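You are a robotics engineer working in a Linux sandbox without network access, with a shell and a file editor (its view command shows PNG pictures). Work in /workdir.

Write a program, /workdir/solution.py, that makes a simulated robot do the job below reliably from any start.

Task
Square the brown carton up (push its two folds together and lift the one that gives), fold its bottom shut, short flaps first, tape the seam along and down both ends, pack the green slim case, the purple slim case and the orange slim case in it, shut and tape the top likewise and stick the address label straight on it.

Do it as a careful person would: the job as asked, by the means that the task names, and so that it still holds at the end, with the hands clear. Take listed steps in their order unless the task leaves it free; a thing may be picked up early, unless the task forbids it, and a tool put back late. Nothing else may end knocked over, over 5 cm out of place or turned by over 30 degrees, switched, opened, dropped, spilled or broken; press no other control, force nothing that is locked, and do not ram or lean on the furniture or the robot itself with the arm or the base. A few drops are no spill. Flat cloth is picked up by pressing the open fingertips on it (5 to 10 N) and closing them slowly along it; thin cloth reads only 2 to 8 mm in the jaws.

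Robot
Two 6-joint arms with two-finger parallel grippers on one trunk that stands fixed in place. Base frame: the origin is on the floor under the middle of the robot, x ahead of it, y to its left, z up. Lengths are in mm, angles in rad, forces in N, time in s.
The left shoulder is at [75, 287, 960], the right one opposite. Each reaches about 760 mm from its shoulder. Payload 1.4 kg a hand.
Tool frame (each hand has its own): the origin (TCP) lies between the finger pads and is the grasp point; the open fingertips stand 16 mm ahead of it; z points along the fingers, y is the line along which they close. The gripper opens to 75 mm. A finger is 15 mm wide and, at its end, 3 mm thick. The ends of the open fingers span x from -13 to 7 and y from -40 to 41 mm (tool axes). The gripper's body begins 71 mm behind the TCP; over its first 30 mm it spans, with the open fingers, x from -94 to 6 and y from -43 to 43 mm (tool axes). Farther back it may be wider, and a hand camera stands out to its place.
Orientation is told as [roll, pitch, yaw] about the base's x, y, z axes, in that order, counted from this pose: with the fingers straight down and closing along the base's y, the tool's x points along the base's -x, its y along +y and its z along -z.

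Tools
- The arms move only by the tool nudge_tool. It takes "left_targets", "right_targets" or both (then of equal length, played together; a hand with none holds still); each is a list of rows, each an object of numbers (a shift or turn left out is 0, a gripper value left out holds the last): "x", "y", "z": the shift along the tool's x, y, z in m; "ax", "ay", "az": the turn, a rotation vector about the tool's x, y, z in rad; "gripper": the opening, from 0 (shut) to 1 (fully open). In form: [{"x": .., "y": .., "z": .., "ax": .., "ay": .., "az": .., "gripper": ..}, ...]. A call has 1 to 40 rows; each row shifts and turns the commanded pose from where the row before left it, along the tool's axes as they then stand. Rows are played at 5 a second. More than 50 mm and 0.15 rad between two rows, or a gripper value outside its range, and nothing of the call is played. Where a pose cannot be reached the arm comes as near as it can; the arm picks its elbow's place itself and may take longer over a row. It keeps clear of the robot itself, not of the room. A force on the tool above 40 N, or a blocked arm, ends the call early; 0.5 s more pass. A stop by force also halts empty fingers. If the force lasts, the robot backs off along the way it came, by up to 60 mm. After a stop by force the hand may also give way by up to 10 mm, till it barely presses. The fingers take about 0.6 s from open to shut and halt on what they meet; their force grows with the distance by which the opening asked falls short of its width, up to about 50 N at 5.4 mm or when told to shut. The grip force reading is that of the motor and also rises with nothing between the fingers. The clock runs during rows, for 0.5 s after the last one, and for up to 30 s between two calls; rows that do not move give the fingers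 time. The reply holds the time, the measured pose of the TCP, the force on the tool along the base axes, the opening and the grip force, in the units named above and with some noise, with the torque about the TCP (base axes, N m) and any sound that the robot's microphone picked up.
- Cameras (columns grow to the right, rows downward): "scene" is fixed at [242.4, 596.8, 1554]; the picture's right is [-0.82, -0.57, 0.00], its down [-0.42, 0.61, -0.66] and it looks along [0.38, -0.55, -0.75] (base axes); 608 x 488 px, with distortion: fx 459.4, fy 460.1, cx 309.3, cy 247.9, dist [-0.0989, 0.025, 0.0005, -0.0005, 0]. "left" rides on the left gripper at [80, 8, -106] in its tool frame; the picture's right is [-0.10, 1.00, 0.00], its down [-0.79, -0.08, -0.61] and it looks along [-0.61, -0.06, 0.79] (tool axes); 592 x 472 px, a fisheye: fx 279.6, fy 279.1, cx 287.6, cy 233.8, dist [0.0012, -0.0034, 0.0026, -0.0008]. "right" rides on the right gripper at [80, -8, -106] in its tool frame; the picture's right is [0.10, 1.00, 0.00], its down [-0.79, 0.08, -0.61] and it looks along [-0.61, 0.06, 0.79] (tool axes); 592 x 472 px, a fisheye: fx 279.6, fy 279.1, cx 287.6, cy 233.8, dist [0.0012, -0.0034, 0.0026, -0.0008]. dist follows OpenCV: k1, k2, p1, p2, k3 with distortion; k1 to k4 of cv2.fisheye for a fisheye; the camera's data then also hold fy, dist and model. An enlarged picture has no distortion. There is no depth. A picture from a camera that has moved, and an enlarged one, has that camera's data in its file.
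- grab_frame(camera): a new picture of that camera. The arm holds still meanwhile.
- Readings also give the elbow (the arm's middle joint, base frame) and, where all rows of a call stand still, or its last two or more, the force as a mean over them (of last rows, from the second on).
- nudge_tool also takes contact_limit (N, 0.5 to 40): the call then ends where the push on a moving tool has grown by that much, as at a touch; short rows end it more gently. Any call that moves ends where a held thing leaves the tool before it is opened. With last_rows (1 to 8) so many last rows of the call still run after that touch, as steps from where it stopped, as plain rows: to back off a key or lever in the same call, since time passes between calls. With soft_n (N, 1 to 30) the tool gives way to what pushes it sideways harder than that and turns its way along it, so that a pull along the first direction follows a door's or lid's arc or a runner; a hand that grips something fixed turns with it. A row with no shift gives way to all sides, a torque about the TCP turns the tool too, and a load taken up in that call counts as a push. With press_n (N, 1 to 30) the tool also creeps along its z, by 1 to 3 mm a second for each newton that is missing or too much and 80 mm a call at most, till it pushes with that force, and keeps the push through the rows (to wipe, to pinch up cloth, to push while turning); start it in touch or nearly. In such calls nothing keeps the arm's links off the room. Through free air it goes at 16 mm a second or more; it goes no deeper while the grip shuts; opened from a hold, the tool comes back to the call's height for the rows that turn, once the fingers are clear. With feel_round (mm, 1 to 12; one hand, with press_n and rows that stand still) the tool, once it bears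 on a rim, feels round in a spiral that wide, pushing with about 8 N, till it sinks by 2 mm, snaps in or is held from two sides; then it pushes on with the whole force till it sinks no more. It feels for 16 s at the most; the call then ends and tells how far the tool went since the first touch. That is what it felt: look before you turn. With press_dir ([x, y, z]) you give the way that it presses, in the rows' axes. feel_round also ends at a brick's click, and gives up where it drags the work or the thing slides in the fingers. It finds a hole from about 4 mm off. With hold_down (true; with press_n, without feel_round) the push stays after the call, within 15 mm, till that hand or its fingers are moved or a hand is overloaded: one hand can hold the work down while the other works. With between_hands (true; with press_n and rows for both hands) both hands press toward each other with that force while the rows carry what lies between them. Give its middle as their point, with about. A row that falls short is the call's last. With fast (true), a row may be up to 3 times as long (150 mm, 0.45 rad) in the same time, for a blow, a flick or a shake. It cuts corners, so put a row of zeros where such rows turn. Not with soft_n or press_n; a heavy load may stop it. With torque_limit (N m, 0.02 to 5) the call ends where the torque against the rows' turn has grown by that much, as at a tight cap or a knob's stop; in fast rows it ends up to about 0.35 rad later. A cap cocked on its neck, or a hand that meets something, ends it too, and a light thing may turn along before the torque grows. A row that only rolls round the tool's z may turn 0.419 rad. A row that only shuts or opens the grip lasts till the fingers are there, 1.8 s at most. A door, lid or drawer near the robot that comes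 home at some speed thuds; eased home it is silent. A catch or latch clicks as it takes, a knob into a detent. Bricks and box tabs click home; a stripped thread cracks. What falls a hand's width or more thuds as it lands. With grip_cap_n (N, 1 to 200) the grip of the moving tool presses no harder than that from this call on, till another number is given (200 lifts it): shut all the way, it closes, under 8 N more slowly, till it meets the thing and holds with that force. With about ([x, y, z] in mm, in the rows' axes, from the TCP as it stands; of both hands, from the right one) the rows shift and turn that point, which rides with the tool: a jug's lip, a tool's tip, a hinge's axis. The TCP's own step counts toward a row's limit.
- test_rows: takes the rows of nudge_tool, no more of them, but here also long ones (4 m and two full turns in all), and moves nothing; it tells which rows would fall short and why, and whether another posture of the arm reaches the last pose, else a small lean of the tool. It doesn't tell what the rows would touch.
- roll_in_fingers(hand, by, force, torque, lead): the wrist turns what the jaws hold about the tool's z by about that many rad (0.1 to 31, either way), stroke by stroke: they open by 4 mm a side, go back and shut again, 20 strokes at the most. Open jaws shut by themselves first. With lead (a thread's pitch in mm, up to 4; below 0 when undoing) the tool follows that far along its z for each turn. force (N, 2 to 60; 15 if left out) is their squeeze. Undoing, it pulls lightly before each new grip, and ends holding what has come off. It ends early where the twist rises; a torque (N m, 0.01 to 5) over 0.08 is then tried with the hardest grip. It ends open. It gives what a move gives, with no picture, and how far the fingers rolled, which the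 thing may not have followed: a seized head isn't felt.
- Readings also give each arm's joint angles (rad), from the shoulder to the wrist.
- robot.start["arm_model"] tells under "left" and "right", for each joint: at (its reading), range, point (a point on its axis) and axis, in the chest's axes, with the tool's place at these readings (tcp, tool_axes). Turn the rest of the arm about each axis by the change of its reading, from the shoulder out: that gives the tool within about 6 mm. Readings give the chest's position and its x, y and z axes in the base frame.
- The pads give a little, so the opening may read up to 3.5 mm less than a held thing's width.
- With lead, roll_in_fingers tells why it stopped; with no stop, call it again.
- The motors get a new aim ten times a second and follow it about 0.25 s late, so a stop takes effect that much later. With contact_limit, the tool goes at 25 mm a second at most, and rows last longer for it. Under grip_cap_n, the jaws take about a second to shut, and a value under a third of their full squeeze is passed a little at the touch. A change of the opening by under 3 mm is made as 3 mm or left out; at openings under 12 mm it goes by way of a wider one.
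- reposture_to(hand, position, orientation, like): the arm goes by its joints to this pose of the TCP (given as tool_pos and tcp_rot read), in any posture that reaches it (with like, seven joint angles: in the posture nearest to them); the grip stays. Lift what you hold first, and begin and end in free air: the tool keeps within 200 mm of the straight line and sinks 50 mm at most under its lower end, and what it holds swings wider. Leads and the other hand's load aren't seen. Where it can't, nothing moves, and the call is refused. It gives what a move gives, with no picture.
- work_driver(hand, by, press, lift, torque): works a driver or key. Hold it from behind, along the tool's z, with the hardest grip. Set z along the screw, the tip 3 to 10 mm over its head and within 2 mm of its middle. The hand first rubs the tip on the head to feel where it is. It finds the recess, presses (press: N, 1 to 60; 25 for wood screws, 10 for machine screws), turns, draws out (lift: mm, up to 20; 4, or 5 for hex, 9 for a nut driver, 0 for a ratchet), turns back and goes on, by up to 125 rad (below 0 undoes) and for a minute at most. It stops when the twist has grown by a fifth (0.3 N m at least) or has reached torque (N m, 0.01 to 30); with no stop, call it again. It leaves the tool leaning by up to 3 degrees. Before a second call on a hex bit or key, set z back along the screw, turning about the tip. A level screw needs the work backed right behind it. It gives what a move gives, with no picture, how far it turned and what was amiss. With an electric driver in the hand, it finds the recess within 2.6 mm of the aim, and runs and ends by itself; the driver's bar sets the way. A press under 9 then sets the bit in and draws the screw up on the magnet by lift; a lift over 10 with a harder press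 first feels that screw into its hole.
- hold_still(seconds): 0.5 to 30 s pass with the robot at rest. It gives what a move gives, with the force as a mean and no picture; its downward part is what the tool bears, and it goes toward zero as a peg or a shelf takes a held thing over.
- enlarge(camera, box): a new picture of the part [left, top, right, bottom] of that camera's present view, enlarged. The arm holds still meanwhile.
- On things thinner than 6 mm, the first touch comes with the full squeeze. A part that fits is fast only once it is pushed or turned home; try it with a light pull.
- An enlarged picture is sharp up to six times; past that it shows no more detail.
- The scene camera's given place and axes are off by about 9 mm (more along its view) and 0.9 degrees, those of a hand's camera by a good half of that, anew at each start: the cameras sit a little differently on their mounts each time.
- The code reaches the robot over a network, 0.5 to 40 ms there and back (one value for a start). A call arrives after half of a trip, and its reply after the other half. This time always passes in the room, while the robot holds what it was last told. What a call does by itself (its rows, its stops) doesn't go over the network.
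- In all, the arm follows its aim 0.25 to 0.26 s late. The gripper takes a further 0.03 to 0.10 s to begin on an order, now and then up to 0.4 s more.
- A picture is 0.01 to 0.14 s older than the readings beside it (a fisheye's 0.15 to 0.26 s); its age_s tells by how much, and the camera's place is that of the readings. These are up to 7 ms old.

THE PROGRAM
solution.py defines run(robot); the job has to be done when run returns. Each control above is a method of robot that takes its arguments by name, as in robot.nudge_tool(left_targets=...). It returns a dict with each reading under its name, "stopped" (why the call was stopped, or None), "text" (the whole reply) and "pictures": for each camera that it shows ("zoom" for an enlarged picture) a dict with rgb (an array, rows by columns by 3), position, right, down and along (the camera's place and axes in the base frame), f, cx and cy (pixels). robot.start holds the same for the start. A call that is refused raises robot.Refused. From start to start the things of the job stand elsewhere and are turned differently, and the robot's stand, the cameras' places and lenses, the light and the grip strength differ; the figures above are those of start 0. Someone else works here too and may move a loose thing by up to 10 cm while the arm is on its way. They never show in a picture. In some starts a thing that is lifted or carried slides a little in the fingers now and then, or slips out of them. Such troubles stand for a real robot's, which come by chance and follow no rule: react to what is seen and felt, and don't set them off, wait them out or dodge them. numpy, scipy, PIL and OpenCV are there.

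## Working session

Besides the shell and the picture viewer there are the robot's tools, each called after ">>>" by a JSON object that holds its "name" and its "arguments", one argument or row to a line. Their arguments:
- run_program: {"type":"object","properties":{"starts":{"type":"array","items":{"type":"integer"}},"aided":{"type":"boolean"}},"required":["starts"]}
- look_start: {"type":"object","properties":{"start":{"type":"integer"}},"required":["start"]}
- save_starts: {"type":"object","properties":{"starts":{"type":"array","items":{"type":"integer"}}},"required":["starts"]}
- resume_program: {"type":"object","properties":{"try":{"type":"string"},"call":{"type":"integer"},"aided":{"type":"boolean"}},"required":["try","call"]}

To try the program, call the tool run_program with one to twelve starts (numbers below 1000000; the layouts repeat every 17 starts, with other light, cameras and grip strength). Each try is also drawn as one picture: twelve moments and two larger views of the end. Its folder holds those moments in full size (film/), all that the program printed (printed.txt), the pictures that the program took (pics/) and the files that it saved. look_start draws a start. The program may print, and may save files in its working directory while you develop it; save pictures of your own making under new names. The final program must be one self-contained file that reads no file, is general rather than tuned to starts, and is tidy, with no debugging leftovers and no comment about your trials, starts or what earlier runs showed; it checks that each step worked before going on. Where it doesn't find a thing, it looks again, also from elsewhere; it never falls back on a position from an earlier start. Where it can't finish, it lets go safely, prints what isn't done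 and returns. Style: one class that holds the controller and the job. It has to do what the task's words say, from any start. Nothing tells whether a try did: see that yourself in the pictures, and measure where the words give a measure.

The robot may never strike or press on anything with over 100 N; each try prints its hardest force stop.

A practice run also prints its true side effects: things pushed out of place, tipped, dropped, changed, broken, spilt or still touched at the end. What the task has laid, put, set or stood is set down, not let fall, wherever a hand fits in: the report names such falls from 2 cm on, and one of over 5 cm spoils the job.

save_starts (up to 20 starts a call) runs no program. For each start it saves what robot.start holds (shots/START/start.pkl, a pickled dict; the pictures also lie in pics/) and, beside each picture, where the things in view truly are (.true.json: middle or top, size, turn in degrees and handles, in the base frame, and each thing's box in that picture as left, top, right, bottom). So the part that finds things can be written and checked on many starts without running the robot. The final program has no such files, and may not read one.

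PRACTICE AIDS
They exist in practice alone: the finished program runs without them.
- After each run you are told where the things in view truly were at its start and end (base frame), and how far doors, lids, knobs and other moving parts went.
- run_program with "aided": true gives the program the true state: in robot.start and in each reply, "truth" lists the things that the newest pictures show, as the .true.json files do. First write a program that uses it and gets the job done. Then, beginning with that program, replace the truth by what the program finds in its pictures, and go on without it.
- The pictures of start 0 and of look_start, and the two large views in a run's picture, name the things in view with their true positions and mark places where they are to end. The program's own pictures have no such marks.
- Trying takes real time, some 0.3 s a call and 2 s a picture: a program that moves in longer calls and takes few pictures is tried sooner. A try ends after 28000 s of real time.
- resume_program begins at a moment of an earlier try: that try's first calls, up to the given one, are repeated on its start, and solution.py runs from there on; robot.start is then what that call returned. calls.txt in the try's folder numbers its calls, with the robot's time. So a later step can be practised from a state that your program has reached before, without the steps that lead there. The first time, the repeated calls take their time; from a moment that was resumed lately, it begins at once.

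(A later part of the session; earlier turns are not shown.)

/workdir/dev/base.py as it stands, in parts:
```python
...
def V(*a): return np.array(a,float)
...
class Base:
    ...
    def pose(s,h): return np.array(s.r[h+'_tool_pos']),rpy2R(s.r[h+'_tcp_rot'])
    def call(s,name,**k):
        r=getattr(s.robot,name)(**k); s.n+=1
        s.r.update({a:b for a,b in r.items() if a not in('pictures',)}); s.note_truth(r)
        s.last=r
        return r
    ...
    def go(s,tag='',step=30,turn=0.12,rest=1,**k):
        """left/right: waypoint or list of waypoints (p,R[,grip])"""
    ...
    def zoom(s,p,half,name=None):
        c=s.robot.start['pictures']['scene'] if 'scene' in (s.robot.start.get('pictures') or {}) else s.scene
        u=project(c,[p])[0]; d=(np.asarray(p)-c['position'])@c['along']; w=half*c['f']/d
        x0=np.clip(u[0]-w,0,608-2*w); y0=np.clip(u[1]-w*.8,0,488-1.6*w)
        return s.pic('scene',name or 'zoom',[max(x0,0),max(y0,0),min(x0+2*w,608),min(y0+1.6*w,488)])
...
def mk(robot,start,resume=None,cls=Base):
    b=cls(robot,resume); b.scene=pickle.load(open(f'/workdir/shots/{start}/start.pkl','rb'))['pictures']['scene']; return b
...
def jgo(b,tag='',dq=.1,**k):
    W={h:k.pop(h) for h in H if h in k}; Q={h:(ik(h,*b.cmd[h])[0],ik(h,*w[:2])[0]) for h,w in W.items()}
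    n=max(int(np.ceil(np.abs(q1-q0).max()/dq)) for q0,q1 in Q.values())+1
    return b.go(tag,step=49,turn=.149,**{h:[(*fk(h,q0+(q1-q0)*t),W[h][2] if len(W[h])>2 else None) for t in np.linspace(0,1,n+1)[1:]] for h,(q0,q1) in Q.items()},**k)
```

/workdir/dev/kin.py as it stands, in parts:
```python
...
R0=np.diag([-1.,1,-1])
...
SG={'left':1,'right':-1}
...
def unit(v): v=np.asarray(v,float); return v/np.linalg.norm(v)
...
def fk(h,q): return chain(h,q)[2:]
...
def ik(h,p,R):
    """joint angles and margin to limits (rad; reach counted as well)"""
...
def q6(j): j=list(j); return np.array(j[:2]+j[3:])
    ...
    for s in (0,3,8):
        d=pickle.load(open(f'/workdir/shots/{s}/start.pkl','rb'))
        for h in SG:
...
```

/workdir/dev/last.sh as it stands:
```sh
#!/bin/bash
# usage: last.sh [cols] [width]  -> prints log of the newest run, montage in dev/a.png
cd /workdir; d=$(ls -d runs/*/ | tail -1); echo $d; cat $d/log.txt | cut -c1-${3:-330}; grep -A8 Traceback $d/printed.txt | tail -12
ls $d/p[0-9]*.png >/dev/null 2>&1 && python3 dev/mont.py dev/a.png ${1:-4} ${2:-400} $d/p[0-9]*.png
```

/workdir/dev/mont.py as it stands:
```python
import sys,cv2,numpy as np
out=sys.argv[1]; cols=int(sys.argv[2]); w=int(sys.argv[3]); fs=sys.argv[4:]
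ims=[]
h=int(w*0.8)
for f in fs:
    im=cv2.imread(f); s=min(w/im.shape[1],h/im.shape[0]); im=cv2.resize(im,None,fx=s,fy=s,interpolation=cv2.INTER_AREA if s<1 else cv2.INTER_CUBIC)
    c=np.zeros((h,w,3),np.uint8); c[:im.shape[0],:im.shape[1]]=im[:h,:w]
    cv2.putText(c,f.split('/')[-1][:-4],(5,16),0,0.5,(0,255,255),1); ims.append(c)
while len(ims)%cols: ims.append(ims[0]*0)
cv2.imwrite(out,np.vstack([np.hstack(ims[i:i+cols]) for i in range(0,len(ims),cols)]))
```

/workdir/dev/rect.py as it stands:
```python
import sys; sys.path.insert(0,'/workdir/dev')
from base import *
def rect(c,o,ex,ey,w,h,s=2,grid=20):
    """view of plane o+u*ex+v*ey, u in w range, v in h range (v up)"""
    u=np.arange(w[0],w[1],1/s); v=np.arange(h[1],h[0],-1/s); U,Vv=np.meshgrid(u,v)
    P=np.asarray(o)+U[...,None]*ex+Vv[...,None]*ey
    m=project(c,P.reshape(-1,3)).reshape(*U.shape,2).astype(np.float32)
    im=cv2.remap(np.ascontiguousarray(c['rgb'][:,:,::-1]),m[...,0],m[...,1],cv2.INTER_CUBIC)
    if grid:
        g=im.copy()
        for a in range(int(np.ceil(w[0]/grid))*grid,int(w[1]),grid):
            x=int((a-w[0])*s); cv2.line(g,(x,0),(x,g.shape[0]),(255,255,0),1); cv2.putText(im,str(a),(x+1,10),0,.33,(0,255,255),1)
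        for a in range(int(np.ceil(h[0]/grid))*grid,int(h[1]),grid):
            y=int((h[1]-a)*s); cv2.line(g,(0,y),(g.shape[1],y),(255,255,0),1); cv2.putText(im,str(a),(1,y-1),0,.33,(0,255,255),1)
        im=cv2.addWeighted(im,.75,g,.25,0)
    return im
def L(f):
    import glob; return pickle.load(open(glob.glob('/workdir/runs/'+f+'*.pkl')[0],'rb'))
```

```bash
cd /workdir; dev/last.sh 3 520
```

```text
runs/021_start4/
#12 t=29.8  l p[ 528.5  194.2 1072.7] e[  6.4   3.4 -57.8] r[4.5 9.4 0.6] F[ 5.6 -0.7 -3.2] g21.8/53.6
#13 t=31.5  l p[ 522.5   91.4 1009.5] e[ -2.8   2.7 -42.4] r[ 6.3  7.5 -0.5] F[ 0.7  0.8 -1.2] g21.8/54.1
#14 t=34.7  r p[ 421.4 -118.1  905. ] e[1.4 1.9 5. ] r[ 0.3  0.1 -0.5] F[-0.4  1.2  1.9] g75.1/0.0
   roller [516.1  27.6 832. ]
#15 T brown carton:[435, 235, 742] y-90 t0 | red tape gun:[516, 55, 977] y-93 t93
#16 t=39.3 down l p[517.4  94.8 938.2] e[ 18.3 -11.8  71. ] r[ -9.2 -11.2  -0. ] F[-3.1  1.5  9.1] g21.8/54.0
   roller [501.4  37.2 758.2]
#17 T brown carton:[435, 235, 746] y-90 t2 | red tape gun:[510, 57, 909] y-98 t90
#18 t=41.3 pull l p[530.1 134.7 938.1] e[ 22.7 -21.6  72.6] r[-10.8 -12.4  -0.6] F[ 1.2 -3.   6.7] g21.8/53.6
   roller [517.4  74.5 758.7]
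#19 T brown carton:[435, 235, 746] y-90 t2 | red tape gun:[523, 93, 910] y-96 t90
#20 t=43.7 pull l p[545.4 215.7 940.1] e[ 22.4 -12.8  65.6] r[ -7.2 -12.3   0.1] F[ 1.8 -2.3  5. ] g21.8/54.0
   roller [536.3 154.6 760.8]
#21 T brown carton:[435, 235, 742] y-90 t0 | red tape gun:[541, 174, 912] y-94 t91
#22 t=48.4 up l p[540.2 212.4 994.8] e[ -6.1   3.7 -63. ] r[3.6 9.6 0.8] F[ 0.6 -0.5 -9. ] g21.8/53.6
   roller [529.5 151.2 815.6]
#23 T brown carton:[435, 235, 742] y-90 t0 | red tape gun:[533, 174, 961] y-96 t90
#24 T brown carton:[435, 235, 742] y-90 t0 | red tape gun:[533, 174, 961] y-96 t90
```

View /workdir/dev/a.png

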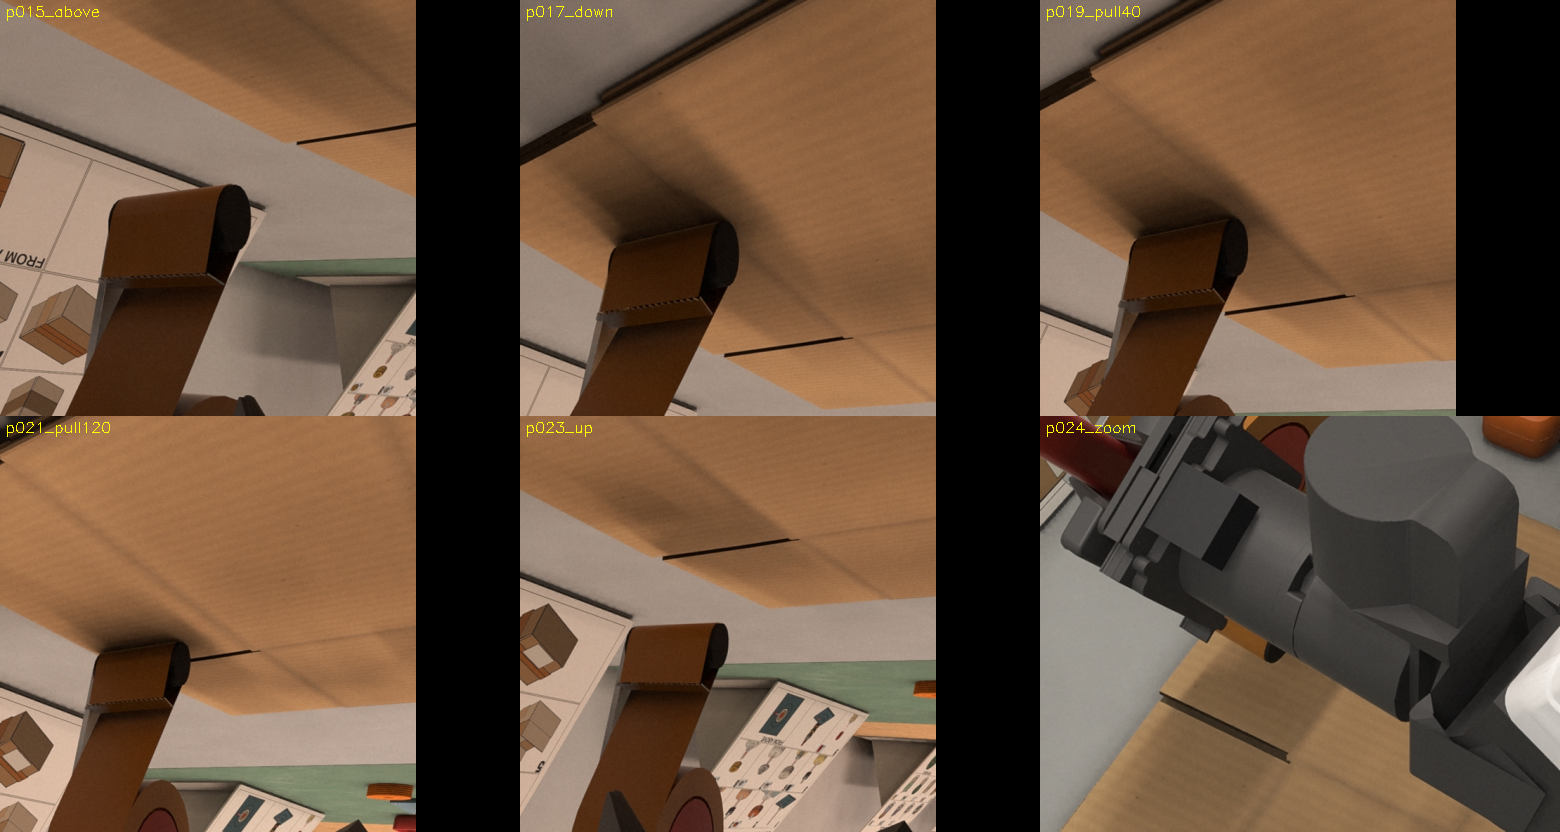

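View /workdir/runs/020_start4/p024_tilt-15.png

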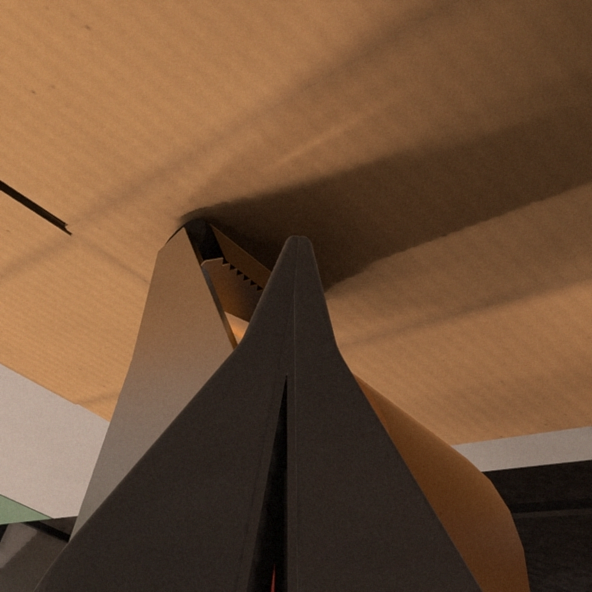

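```bash
cd /workdir; cat > solution.py <<'E'
import sys; sys.path.insert(0,'/workdir/dev')
from base import *
def run(robot):
    b=mk(robot,4); b.keep=lambda n:False
    b.go(left=(V(300,420,960),R0))
    for i,(u,v) in enumerate(((.75,.5),(.25,.5),(.75,.83),(.25,.83),(.25,.17),(.75,.17))):
        P=V(720,360,740)+V(0,-420,0)*u+V(150,0,265)*(1-v)*1
        b.zoom(P,120,f'l{i}')
E
```

```text
(no output)
```

>>> {"name": "run_program", "arguments": {
  "starts": [4],
  "aided": true
}}

```text
start 4: the program ran to its end; ended at 3 s after 7 calls; force stops 0; side effects: none; picture: runs/022_start4/film.png
truly, at the start (base frame, mm): brown carton middle [435.0, 235.0, 742.0], turned -90.0 degrees; green slim case middle [317.0, -175.0, 759.0], turned -90.0 degrees; brown carton inside top [390.0, 235.0, 828.0], turned -90.0 degrees; purple slim case middle [401.0, -175.0, 759.0], turned -90.0 degrees; orange slim case middle [485.0, -175.0, 759.0], turned -90.0 degrees; address label middle [605.0, -180.0, 815.0], turned -90.0 degrees; brown carton right bottom flap middle [345.0, 40.0, 745.0], turned to -0.0 degrees (shut 90.0, open 0.0); brown carton back bottom flap middle [341.0, 65.0, 752.0], turned to 0.0 degrees (shut 90.0, open 0.0); brown carton back wall middle [435.0, 65.0, 752.0], turned to 178.0 degrees (shut 90.0, open 0.0); brown carton front bottom flap middle [341.0, 235.0, 742.0], turned to 0.0 degrees (shut 90.0, open 0.0); brown carton left bottom flap middle [345.0, 260.0, 749.0], turned to 0.0 degrees (shut 90.0, open 0.0); brown carton back top flap middle [529.0, 65.0, 752.0], turned to 0.0 degrees (shut 90.0, open 0.0); brown carton left wall middle [435.0, 260.0, 749.0], turned to 2.0 degrees (shut 90.0, open 0.0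); label feeder middle [631.0, -180.0, 777.0], turned -90.0 degrees; brown carton front top flap middle [529.0, 235.0, 742.0], turned to 0.0 degrees (shut 90.0, open 0.0); brown carton left top flap middle [525.0, 260.0, 749.0], turned to 0.0 degrees (shut 90.0, open 0.0)
truly, at the end (base frame, mm): green slim case middle [317.0, -175.0, 759.0], turned -90.0 degrees; brown carton inside top [390.0, 235.0, 828.0], turned -90.0 degrees; purple slim case middle [401.0, -175.0, 759.0], turned -90.0 degrees; orange slim case middle [485.0, -175.0, 759.0], turned -90.0 degrees; address label middle [605.0, -180.0, 815.0], turned -90.0 degrees; brown carton left bottom flap middle [345.0, 260.0, 749.0], turned to 0.0 degrees (shut 90.0, open 0.0); brown carton right bottom flap middle [345.0, 40.0, 745.0], turned to -0.0 degrees (shut 90.0, open 0.0); brown carton back bottom flap middle [341.0, 65.0, 752.0], turned to 0.0 degrees (shut 90.0, open 0.0); brown carton front bottom flap middle [341.0, 235.0, 742.0], turned to 0.0 degrees (shut 90.0, open 0.0); red tape gun middle [469.0, 484.0, 769.0], turned 10.0 degrees; brown carton left wall middle [435.0, 260.0, 749.0], turned to 2.0 degrees (shut 90.0, open 0.0); brown carton back wall middle [435.0, 65.0, 752.0], turned to 178.0 degrees (shut 90.0, open 0.0); brown carton left top flap middle [525.0, 260.0, 749.0], turned to 0.0 degrees (shut 90.0, open 0.0); brown carton back top flap middle [529.0, 65.0, 752.0], turned to 0.0 degrees (shut 90.0, open 0.0); brown carton front top flap middle [529.0, 235.0, 742.0], turned to 0.0 degrees (shut 90.0, open 0.0); label feeder middle [631.0, -180.0, 777.0], turned -90.0 degrees
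truly, parts that move: brown carton right bottom flap turns from 90 (shut) to 0 (open) degrees: -0 at the start, -0 to -0 on the way, -0 at the end; brown carton back bottom flap turns from 90 (shut) to 0 (open) degrees: 0 at the start, 0 to 0 on the way, 0 at the end; brown carton back wall turns from 90 (shut) to 0 (open) degrees: 178 at the start, 178 to 178 on the way, 178 at the end; brown carton front bottom flap turns from 90 (shut) to 0 (open) degrees: 0 at the start, 0 to 0 on the way, 0 at the end; brown carton left bottom flap turns from 90 (shut) to 0 (open) degrees: 0 at the start, 0 to 0 on the way, 0 at the end; brown carton back top flap turns from 90 (shut) to 0 (open) degrees: 0 at the start, 0 to 0 on the way, 0 at the end; brown carton left wall turns from 90 (shut) to 0 (open) degrees: 2 at the start, 2 to 2 on the way, 2 at the end; brown carton front top flap turns from 90 (shut) to 0 (open) degrees: 0 at the start, 0 to 0 on the way, 0 at the end
```

```bash
cd /workdir; python3 - <<'E'
import sys; sys.path.insert(0,'/workdir/dev')
from rect import *
import glob
n=unit(V(168,0,265)); acc=None
ims=[rect(pickle.load(open(f,'rb')),V(722,150,741),V(0,-1,0),n,(-220,220),(0,320),3.2,0) for f in sorted(glob.glob('runs/022*/p0*.pkl'))]
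out=np.zeros_like(ims[0])
for im in ims:
    m=cv2.erode((im.min(2)>0).astype(np.uint8),np.ones((9,9)))>0; out[m]=im[m]
cv2.imwrite('dev/a.png',out)
E
```

```text
(no output)
```

View /workdir/dev/a.png

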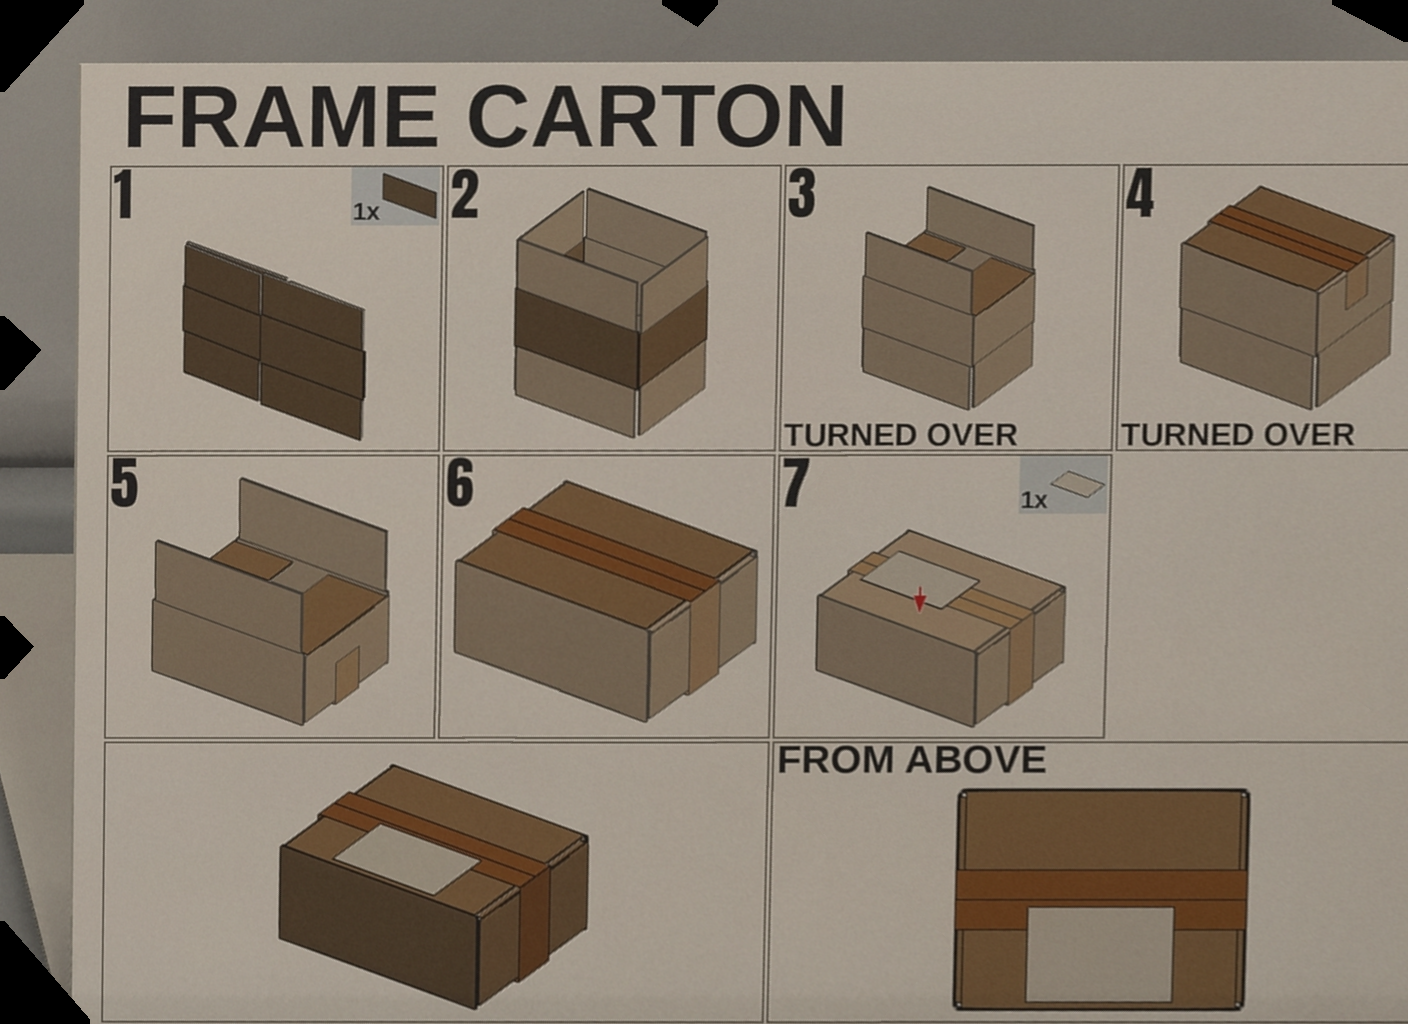

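```bash
cd /workdir
python3 - <<'E'
import sys; sys.path.insert(0,'/workdir/dev')
from rect import *
ims=[]
for s in range(17):
    c=pickle.load(open(f'/workdir/shots/{s}/start.pkl','rb'))['pictures']['scene']
    im=rect(c,V(0,0,740),V(0,-1,0),V(1,0,0),(-750,450),(50,900),.36,200); cv2.putText(im,str(s),(30,40),0,1,(0,0,255),2); ims.append(im)
ims+=[ims[0]*0]*3
cv2.imwrite('dev/a.png',np.vstack([np.hstack(ims[i:i+4]) for i in range(0,20,4)]))
E
```

```text
(no output)
```

View /workdir/dev/a.png

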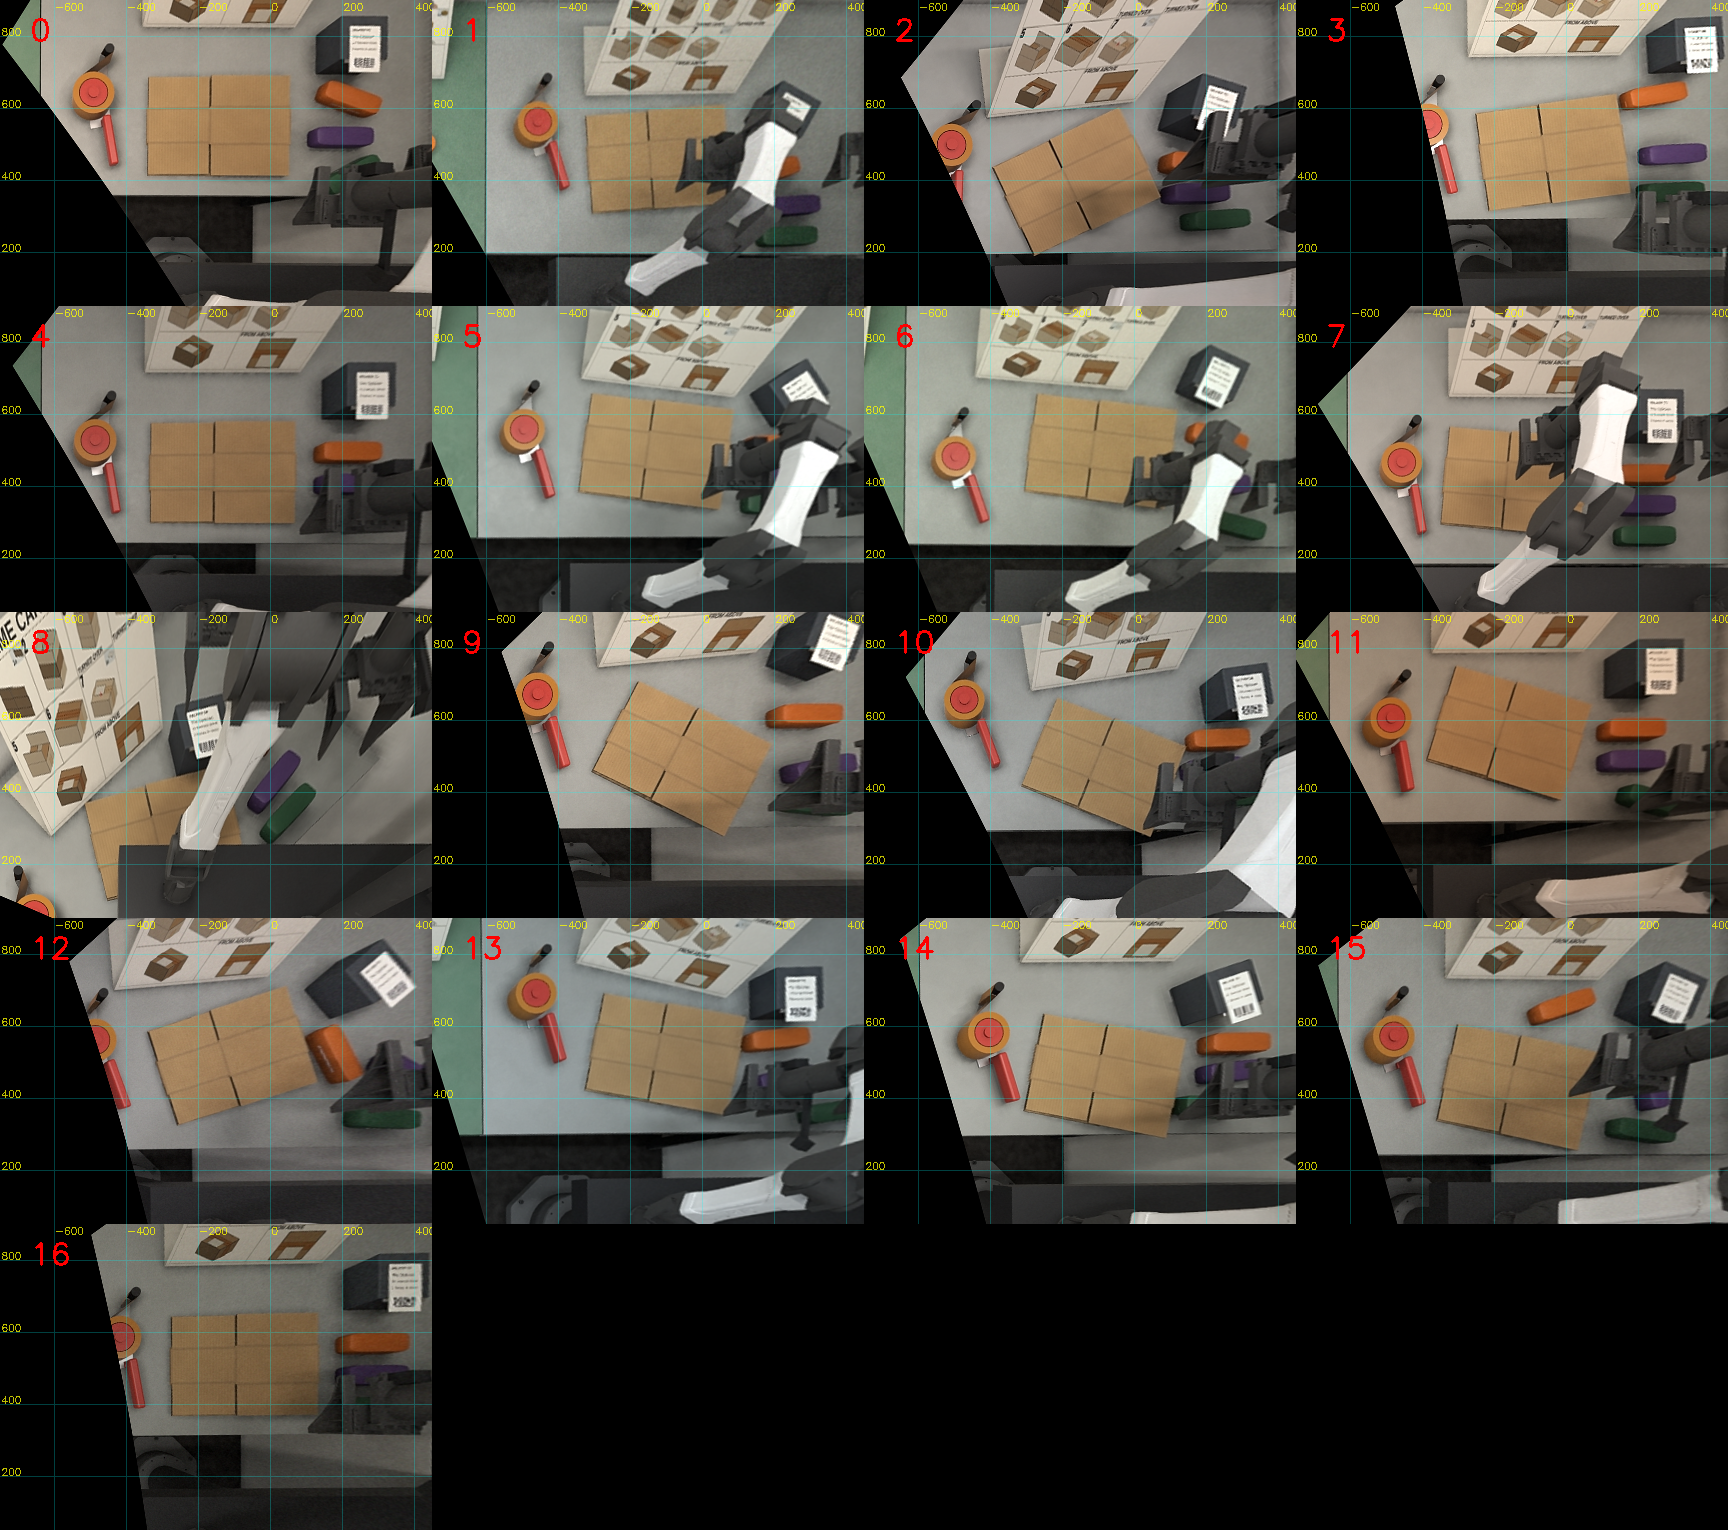

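```bash
cd /workdir
cat > solution.py <<'E'
import sys; sys.path.insert(0,'/workdir/dev')
from base import *
def run(robot):
    b=Base(robot); rng=np.random.default_rng(1); out=[]
    mid=V(-.0,.35,1.55,.5,1.57,0); amp=V(.25,.4,.4,.7,.8,1.2)
    for i in range(70):
        T={}
        for h in H:
            while 1:
                qc=ik(h,*b.cmd[h])[0]
                q=mid+amp*rng.uniform(-1,1,6) if i%2==0 else qc+rng.uniform(-1,1,6)*.08
                p,R=fk(h,q)
                if 880<p[2]<1150 and p[0]<520 and 130<SG[h]*p[1]<(520 if h=='left' else 330) and p[0]>280 and ik(h,p,R)[1]>.1: break
            T[h]=(p,R)
        q0={h:q6(b.r[h+'_joint angles']) for h in H}; c0={h:ik(h,*b.cmd[h])[0] for h in H}
        r=jgo(b,**T,rest=i//2%3)
        if r['stopped'] or 'reach' in r['text']: break
        out.append({h:(q0[h],c0[h],ik(h,*b.cmd[h])[0],q6(b.r[h+'_joint angles']),ik(h,*b.pose(h))[0],b.r[h+'_force']) for h in H})
    pickle.dump(out,open('cal.pkl','wb')); print(len(out))
E
```

```text
(no output)
```

>>> {"name": "run_program", "arguments": {
  "starts": [0,11],
  "aided": true
}}

```text
start 0: the program ran to its end; ended at 157 s after 70 calls; force stops 0; side effects: none; picture: runs/023_start0/film.png
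truly, at the start (base frame, mm): brown carton middle [535.0, 235.0, 742.0], turned -90.0 degrees; green slim case middle [399.0, -202.0, 759.0], turned -61.0 degrees; brown carton inside top [490.0, 235.0, 828.0], turned -90.0 degrees; purple slim case middle [501.0, -175.0, 759.0], turned -90.0 degrees; orange slim case middle [604.0, -195.0, 759.0], turned 71.0 degrees; address label middle [705.0, -180.0, 815.0], turned -90.0 degrees; brown carton back bottom flap middle [441.0, 65.0, 752.0], turned to 0.0 degrees (shut 90.0, open 0.0); brown carton right bottom flap middle [445.0, 40.0, 745.0], turned to -0.0 degrees (shut 90.0, open 0.0); brown carton front bottom flap middle [441.0, 235.0, 742.0], turned to 0.0 degrees (shut 90.0, open 0.0); brown carton left bottom flap middle [445.0, 260.0, 749.0], turned to 0.0 degrees (shut 90.0, open 0.0); brown carton back wall middle [535.0, 65.0, 752.0], turned to 178.0 degrees (shut 90.0, open 0.0); brown carton left wall middle [535.0, 260.0, 749.0], turned to 2.0 degrees (shut 90.0, open 0.0); brown carton back top flap middle [629.0, 65.0, 752.0], turned to 0.0 degrees (shut 90.0, open 0.0)
truly, at the end (base frame, mm): brown carton middle [535.0, 235.0, 742.0], turned -90.0 degrees; green slim case middle [399.0, -202.0, 759.0], turned -61.0 degrees; brown carton inside top [490.0, 235.0, 828.0], turned -90.0 degrees; purple slim case middle [501.0, -175.0, 759.0], turned -90.0 degrees; orange slim case middle [604.0, -195.0, 759.0], turned 71.0 degrees; address label middle [705.0, -180.0, 815.0], turned -90.0 degrees; brown carton left bottom flap middle [445.0, 260.0, 749.0], turned to 0.0 degrees (shut 90.0, open 0.0); brown carton front bottom flap middle [441.0, 235.0, 742.0], turned to 0.0 degrees (shut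 90.0, open 0.0); brown carton left wall middle [535.0, 260.0, 749.0], turned to 2.0 degrees (shut 90.0, open 0.0); brown carton left top flap middle [625.0, 260.0, 749.0], turned to 0.0 degrees (shut 90.0, open 0.0); brown carton front top flap middle [629.0, 235.0, 742.0], turned to 0.0 degrees (shut 90.0, open 0.0); brown carton back bottom flap middle [441.0, 65.0, 752.0], turned to 0.0 degrees (shut 90.0, open 0.0); brown carton back wall middle [535.0, 65.0, 752.0], turned to 178.0 degrees (shut 90.0, open 0.0); brown carton right bottom flap middle [445.0, 40.0, 745.0], turned to -0.0 degrees (shut 90.0, open 0.0); brown carton right wall middle [535.0, 40.0, 745.0], turned to 2.0 degrees (shut 90.0, open 0.0); brown carton back top flap middle [629.0, 65.0, 752.0], turned to 0.0 degrees (shut 90.0, open 0.0)
truly, parts that move: brown carton back bottom flap turns from 90 (shut) to 0 (open) degrees: 0 at the start, 0 to 0 on the way, 0 at the end; brown carton right bottom flap turns from 90 (shut) to 0 (open) degrees: -0 at the start, -0 to -0 on the way, -0 at the end; brown carton front bottom flap turns from 90 (shut) to 0 (open) degrees: 0 at the start, 0 to 0 on the way, 0 at the end; brown carton left bottom flap turns from 90 (shut) to 0 (open) degrees: 0 at the start, 0 to 0 on the way, 0 at the end; brown carton back wall turns from 90 (shut) to 0 (open) degrees: 178 at the start, 178 to 178 on the way, 178 at the end; brown carton left wall turns from 90 (shut) to 0 (open) degrees: 2 at the start, 2 to 2 on the way, 2 at the end; brown carton back top flap turns from 90 (shut) to 0 (open) degrees: 0 at the start, 0 to 0 on the way, 0 at the end; brown carton left top flap turns from 90 (shut) to 0 (open) degrees: 0 at the start, 0 to 0 on the way, 0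 at the end
70

start 11: the program ran to its end; ended at 155 s after 70 calls; force stops 0; side effects: none; picture: runs/023_start11/film.png
truly, at the start (base frame, mm): brown carton middle [562.0, 230.0, 742.0], turned -108.0 degrees; green slim case middle [343.0, -229.0, 759.0], turned -107.0 degrees; brown carton inside top [519.0, 244.0, 828.0], turned -108.0 degrees; purple slim case middle [451.0, -175.0, 759.0], turned -90.0 degrees; orange slim case middle [535.0, -175.0, 759.0], turned -90.0 degrees; address label middle [655.0, -180.0, 815.0], turned -90.0 degrees; brown carton right bottom flap middle [417.0, 72.0, 745.0], turned to -0.0 degrees (shut 90.0, open 0.0); brown carton back bottom flap middle [421.0, 97.0, 752.0], turned to 0.0 degrees (shut 90.0, open 0.0); brown carton right wall middle [503.0, 44.0, 745.0], turned to 2.0 degrees (shut 90.0, open 0.0); brown carton back wall middle [511.0, 68.0, 752.0], turned to 178.0 degrees (shut 90.0, open 0.0); brown carton front bottom flap middle [472.0, 259.0, 742.0], turned to 0.0 degrees (shut 90.0, open 0.0); brown carton back top flap middle [600.0, 40.0, 752.0], turned to 0.0 degrees (shut 90.0, open 0.0); brown carton left bottom flap middle [484.0, 281.0, 749.0], turned to 0.0 degrees (shut 90.0, open 0.0); label feeder middle [681.0, -180.0, 777.0], turned -90.0 degrees; brown carton left wall middle [569.0, 254.0, 749.0], turned to 2.0 degrees (shut 90.0, open 0.0)
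truly, at the end (base frame, mm): brown carton middle [562.0, 230.0, 742.0], turned -108.0 degrees; green slim case middle [343.0, -229.0, 759.0], turned -107.0 degrees; brown carton inside top [519.0, 244.0, 828.0], turned -108.0 degrees; purple slim case middle [451.0, -175.0, 759.0], turned -90.0 degrees; orange slim case middle [535.0, -175.0, 759.0], turned -90.0 degrees; address label middle [655.0, -180.0, 815.0], turned -90.0 degrees; brown carton left bottom flap middle [484.0, 281.0, 749.0], turned to 0.0 degrees (shut 90.0, open 0.0); brown carton front bottom flap middle [472.0, 259.0, 742.0], turned to 0.0 degrees (shut 90.0, open 0.0); brown carton left wall middle [569.0, 254.0, 749.0], turned to 2.0 degrees (shut 90.0, open 0.0); brown carton back bottom flap middle [421.0, 97.0, 752.0], turned to 0.0 degrees (shut 90.0, open 0.0); brown carton back wall middle [511.0, 68.0, 752.0], turned to 178.0 degrees (shut 90.0, open 0.0); brown carton right bottom flap middle [417.0, 72.0, 745.0], turned to -0.0 degrees (shut 90.0, open 0.0); brown carton left top flap middle [655.0, 227.0, 749.0], turned to 0.0 degrees (shut 90.0, open 0.0); brown carton front top flap middle [651.0, 202.0, 742.0], turned to 0.0 degrees (shut 90.0, open 0.0); brown carton right wall middle [503.0, 44.0, 745.0], turned to 2.0 degrees (shut 90.0, open 0.0); brown carton back top flap middle [600.0, 40.0, 752.0], turned to 0.0 degrees (shut 90.0, open 0.0)
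truly, parts that move: brown carton right bottom flap turns from 90 (shut) to 0 (open) degrees: -0 at the start, -0 to -0 on the way, -0 at the end; brown carton back bottom flap turns from 90 (shut) to 0 (open) degrees: 0 at the start, 0 to 0 on the way, 0 at the end; brown carton right wall turns from 90 (shut) to 0 (open) degrees: 2 at the start, 2 to 2 on the way, 2 at the end; brown carton back wall turns from 90 (shut) to 0 (open) degrees: 178 at the start, 178 to 178 on the way, 178 at the end; brown carton front bottom flap turns from 90 (shut) to 0 (open) degrees: 0 at the start, 0 to 0 on the way, 0 at the end; brown carton back top flap turns from 90 (shut) to 0 (open) degrees: 0 at the start, 0 to 0 on the way, 0 at the end; brown carton left bottom flap turns from 90 (shut) to 0 (open) degrees: 0 at the start, 0 to 0 on the way, 0 at the end; brown carton left wall turns from 90 (shut) to 0 (open) degrees: 2 at the start, 2 to 2 on the way, 2 at the end
70
```

```bash
cd /workdir; python3 - <<'E'
import sys; sys.path.insert(0,'/workdir/dev')
from base import *
import glob
np.set_printoptions(precision=1)
import matplotlib; matplotlib.use('Agg')
E
python3 - <<'E'
import sys; sys.path.insert(0,'/workdir/dev')
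from base import *
import glob
for f in sorted(glob.glob('runs/02*/cal.pkl')):
    o=pickle.load(open(f,'rb'))
    for h in H:
        q0,c0,c,q,qi=[np.array([e[h][k] for e in o]) for k in range(5)]
        e=(c-q)*1000; mv=q-q0
        print(f,h,len(o),'ik-q',np.abs(qi-q).max(0)*1000)
        for j in range(6):
            s=''
            for nm,sel in (('big',np.arange(len(o))%2==0),('small',np.arange(len(o))%2==1)):
                for sg in (1,-1):
                    m=sel&(mv[:,j]*sg>.004); s+=f' {nm}{sg:+d}: {e[m,j].mean():6.1f}±{e[m,j].std():4.1f}'
            print('  J',j+1,s)
E
```

```text
runs/023_start0/cal.pkl left 70 ik-q [1.7 2.6 3.1 2.9 1.8 2.5]
  J 1  big+1:    8.6± 2.4 big-1:   -3.9± 2.6 small+1:    7.8± 1.2 small-1:   -2.6± 2.9
  J 2  big+1:   23.6± 3.8 big-1:  -21.7± 3.5 small+1:   21.2± 6.1 small-1:  -19.7± 4.2
  J 3  big+1:   13.2± 5.3 big-1:  -27.0± 5.1 small+1:   10.8± 5.5 small-1:  -25.8± 2.8
  J 4  big+1:   19.1± 5.9 big-1:  -15.4± 5.1 small+1:   17.0± 3.6 small-1:  -14.2± 5.8
  J 5  big+1:   23.0± 5.4 big-1:  -16.5±13.3 small+1:   14.3± 9.7 small-1:  -13.2± 7.4
  J 6  big+1:   16.2± 6.0 big-1:  -17.0±10.7 small+1:   14.1± 4.4 small-1:   -9.7± 6.9
runs/023_start0/cal.pkl right 70 ik-q [1.5 2.3 4.  2.6 2.6 2.1]
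  J 1  big+1:    4.9± 1.6 big-1:   -7.2± 1.6 small+1:    3.7± 2.3 small-1:   -6.9± 2.3
  J 2  big+1:   19.2± 2.4 big-1:  -23.3± 5.6 small+1:   18.5± 2.9 small-1:  -20.1± 3.6
  J 3  big+1:   14.2± 4.2 big-1:  -15.1± 5.4 small+1:   12.2± 3.8 small-1:  -14.5± 5.5
  J 4  big+1:   16.0± 3.5 big-1:  -22.1± 4.6 small+1:   16.8± 2.9 small-1:  -17.9± 4.8
  J 5  big+1:   16.9± 6.2 big-1:  -20.3± 4.6 small+1:    9.9± 9.7 small-1:  -19.9± 3.3
  J 6  big+1:   18.7± 6.9 big-1:  -21.1± 6.8 small+1:   10.5± 8.4 small-1:  -13.9± 6.4
runs/023_start11/cal.pkl left 70 ik-q [1.8 2.1 3.7 3.1 1.9 2.2]
  J 1  big+1:    8.3± 3.1 big-1:   -4.3± 2.3 small+1:    7.8± 2.6 small-1:   -4.0± 3.0
  J 2  big+1:   23.3± 4.1 big-1:  -21.5± 3.8 small+1:   22.0± 4.0 small-1:  -20.5± 4.5
  J 3  big+1:   13.2± 5.7 big-1:  -26.5± 6.3 small+1:   10.3± 6.7 small-1:  -21.7± 5.2
  J 4  big+1:   18.5± 8.4 big-1:  -14.2± 4.0 small+1:   17.6± 5.6 small-1:  -17.9± 3.9
  J 5  big+1:   20.9± 4.3 big-1:  -16.8± 7.4 small+1:   13.3± 9.7 small-1:  -12.2± 7.2
  J 6  big+1:   18.9± 6.3 big-1:  -16.3± 7.5 small+1:   13.9± 4.9 small-1:  -11.8± 3.7
runs/023_start11/cal.pkl right 70 ik-q [2.3 1.9 2.8 2.7 2.5 2.6]
  J 1  big+1:    6.2± 2.7 big-1:   -8.5± 3.1 small+1:    5.9± 2.7 small-1:   -8.6± 3.3
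  J 2  big+1:   18.6± 4.2 big-1:  -22.7± 7.1 small+1:   17.0± 3.9 small-1:  -21.4± 4.1
  J 3  big+1:   15.7± 4.7 big-1:  -18.1± 8.7 small+1:   10.4±11.5 small-1:  -18.7± 9.1
  J 4  big+1:   14.3± 6.9 big-1:  -18.8± 6.1 small+1:   17.6± 5.1 small-1:  -15.4± 5.3
  J 5  big+1:   20.6± 6.6 big-1:  -22.2± 3.6 small+1:   12.7±10.1 small-1:  -19.5± 2.9
  J 6  big+1:   15.2± 7.1 big-1:  -20.8± 7.7 small+1:    7.8± 7.8 small-1:  -12.8± 5.9Traceback (most recent call last):
  File "<stdin>", line 5, in <module>
ModuleNotFoundError: No module named 'matplotlib'
```

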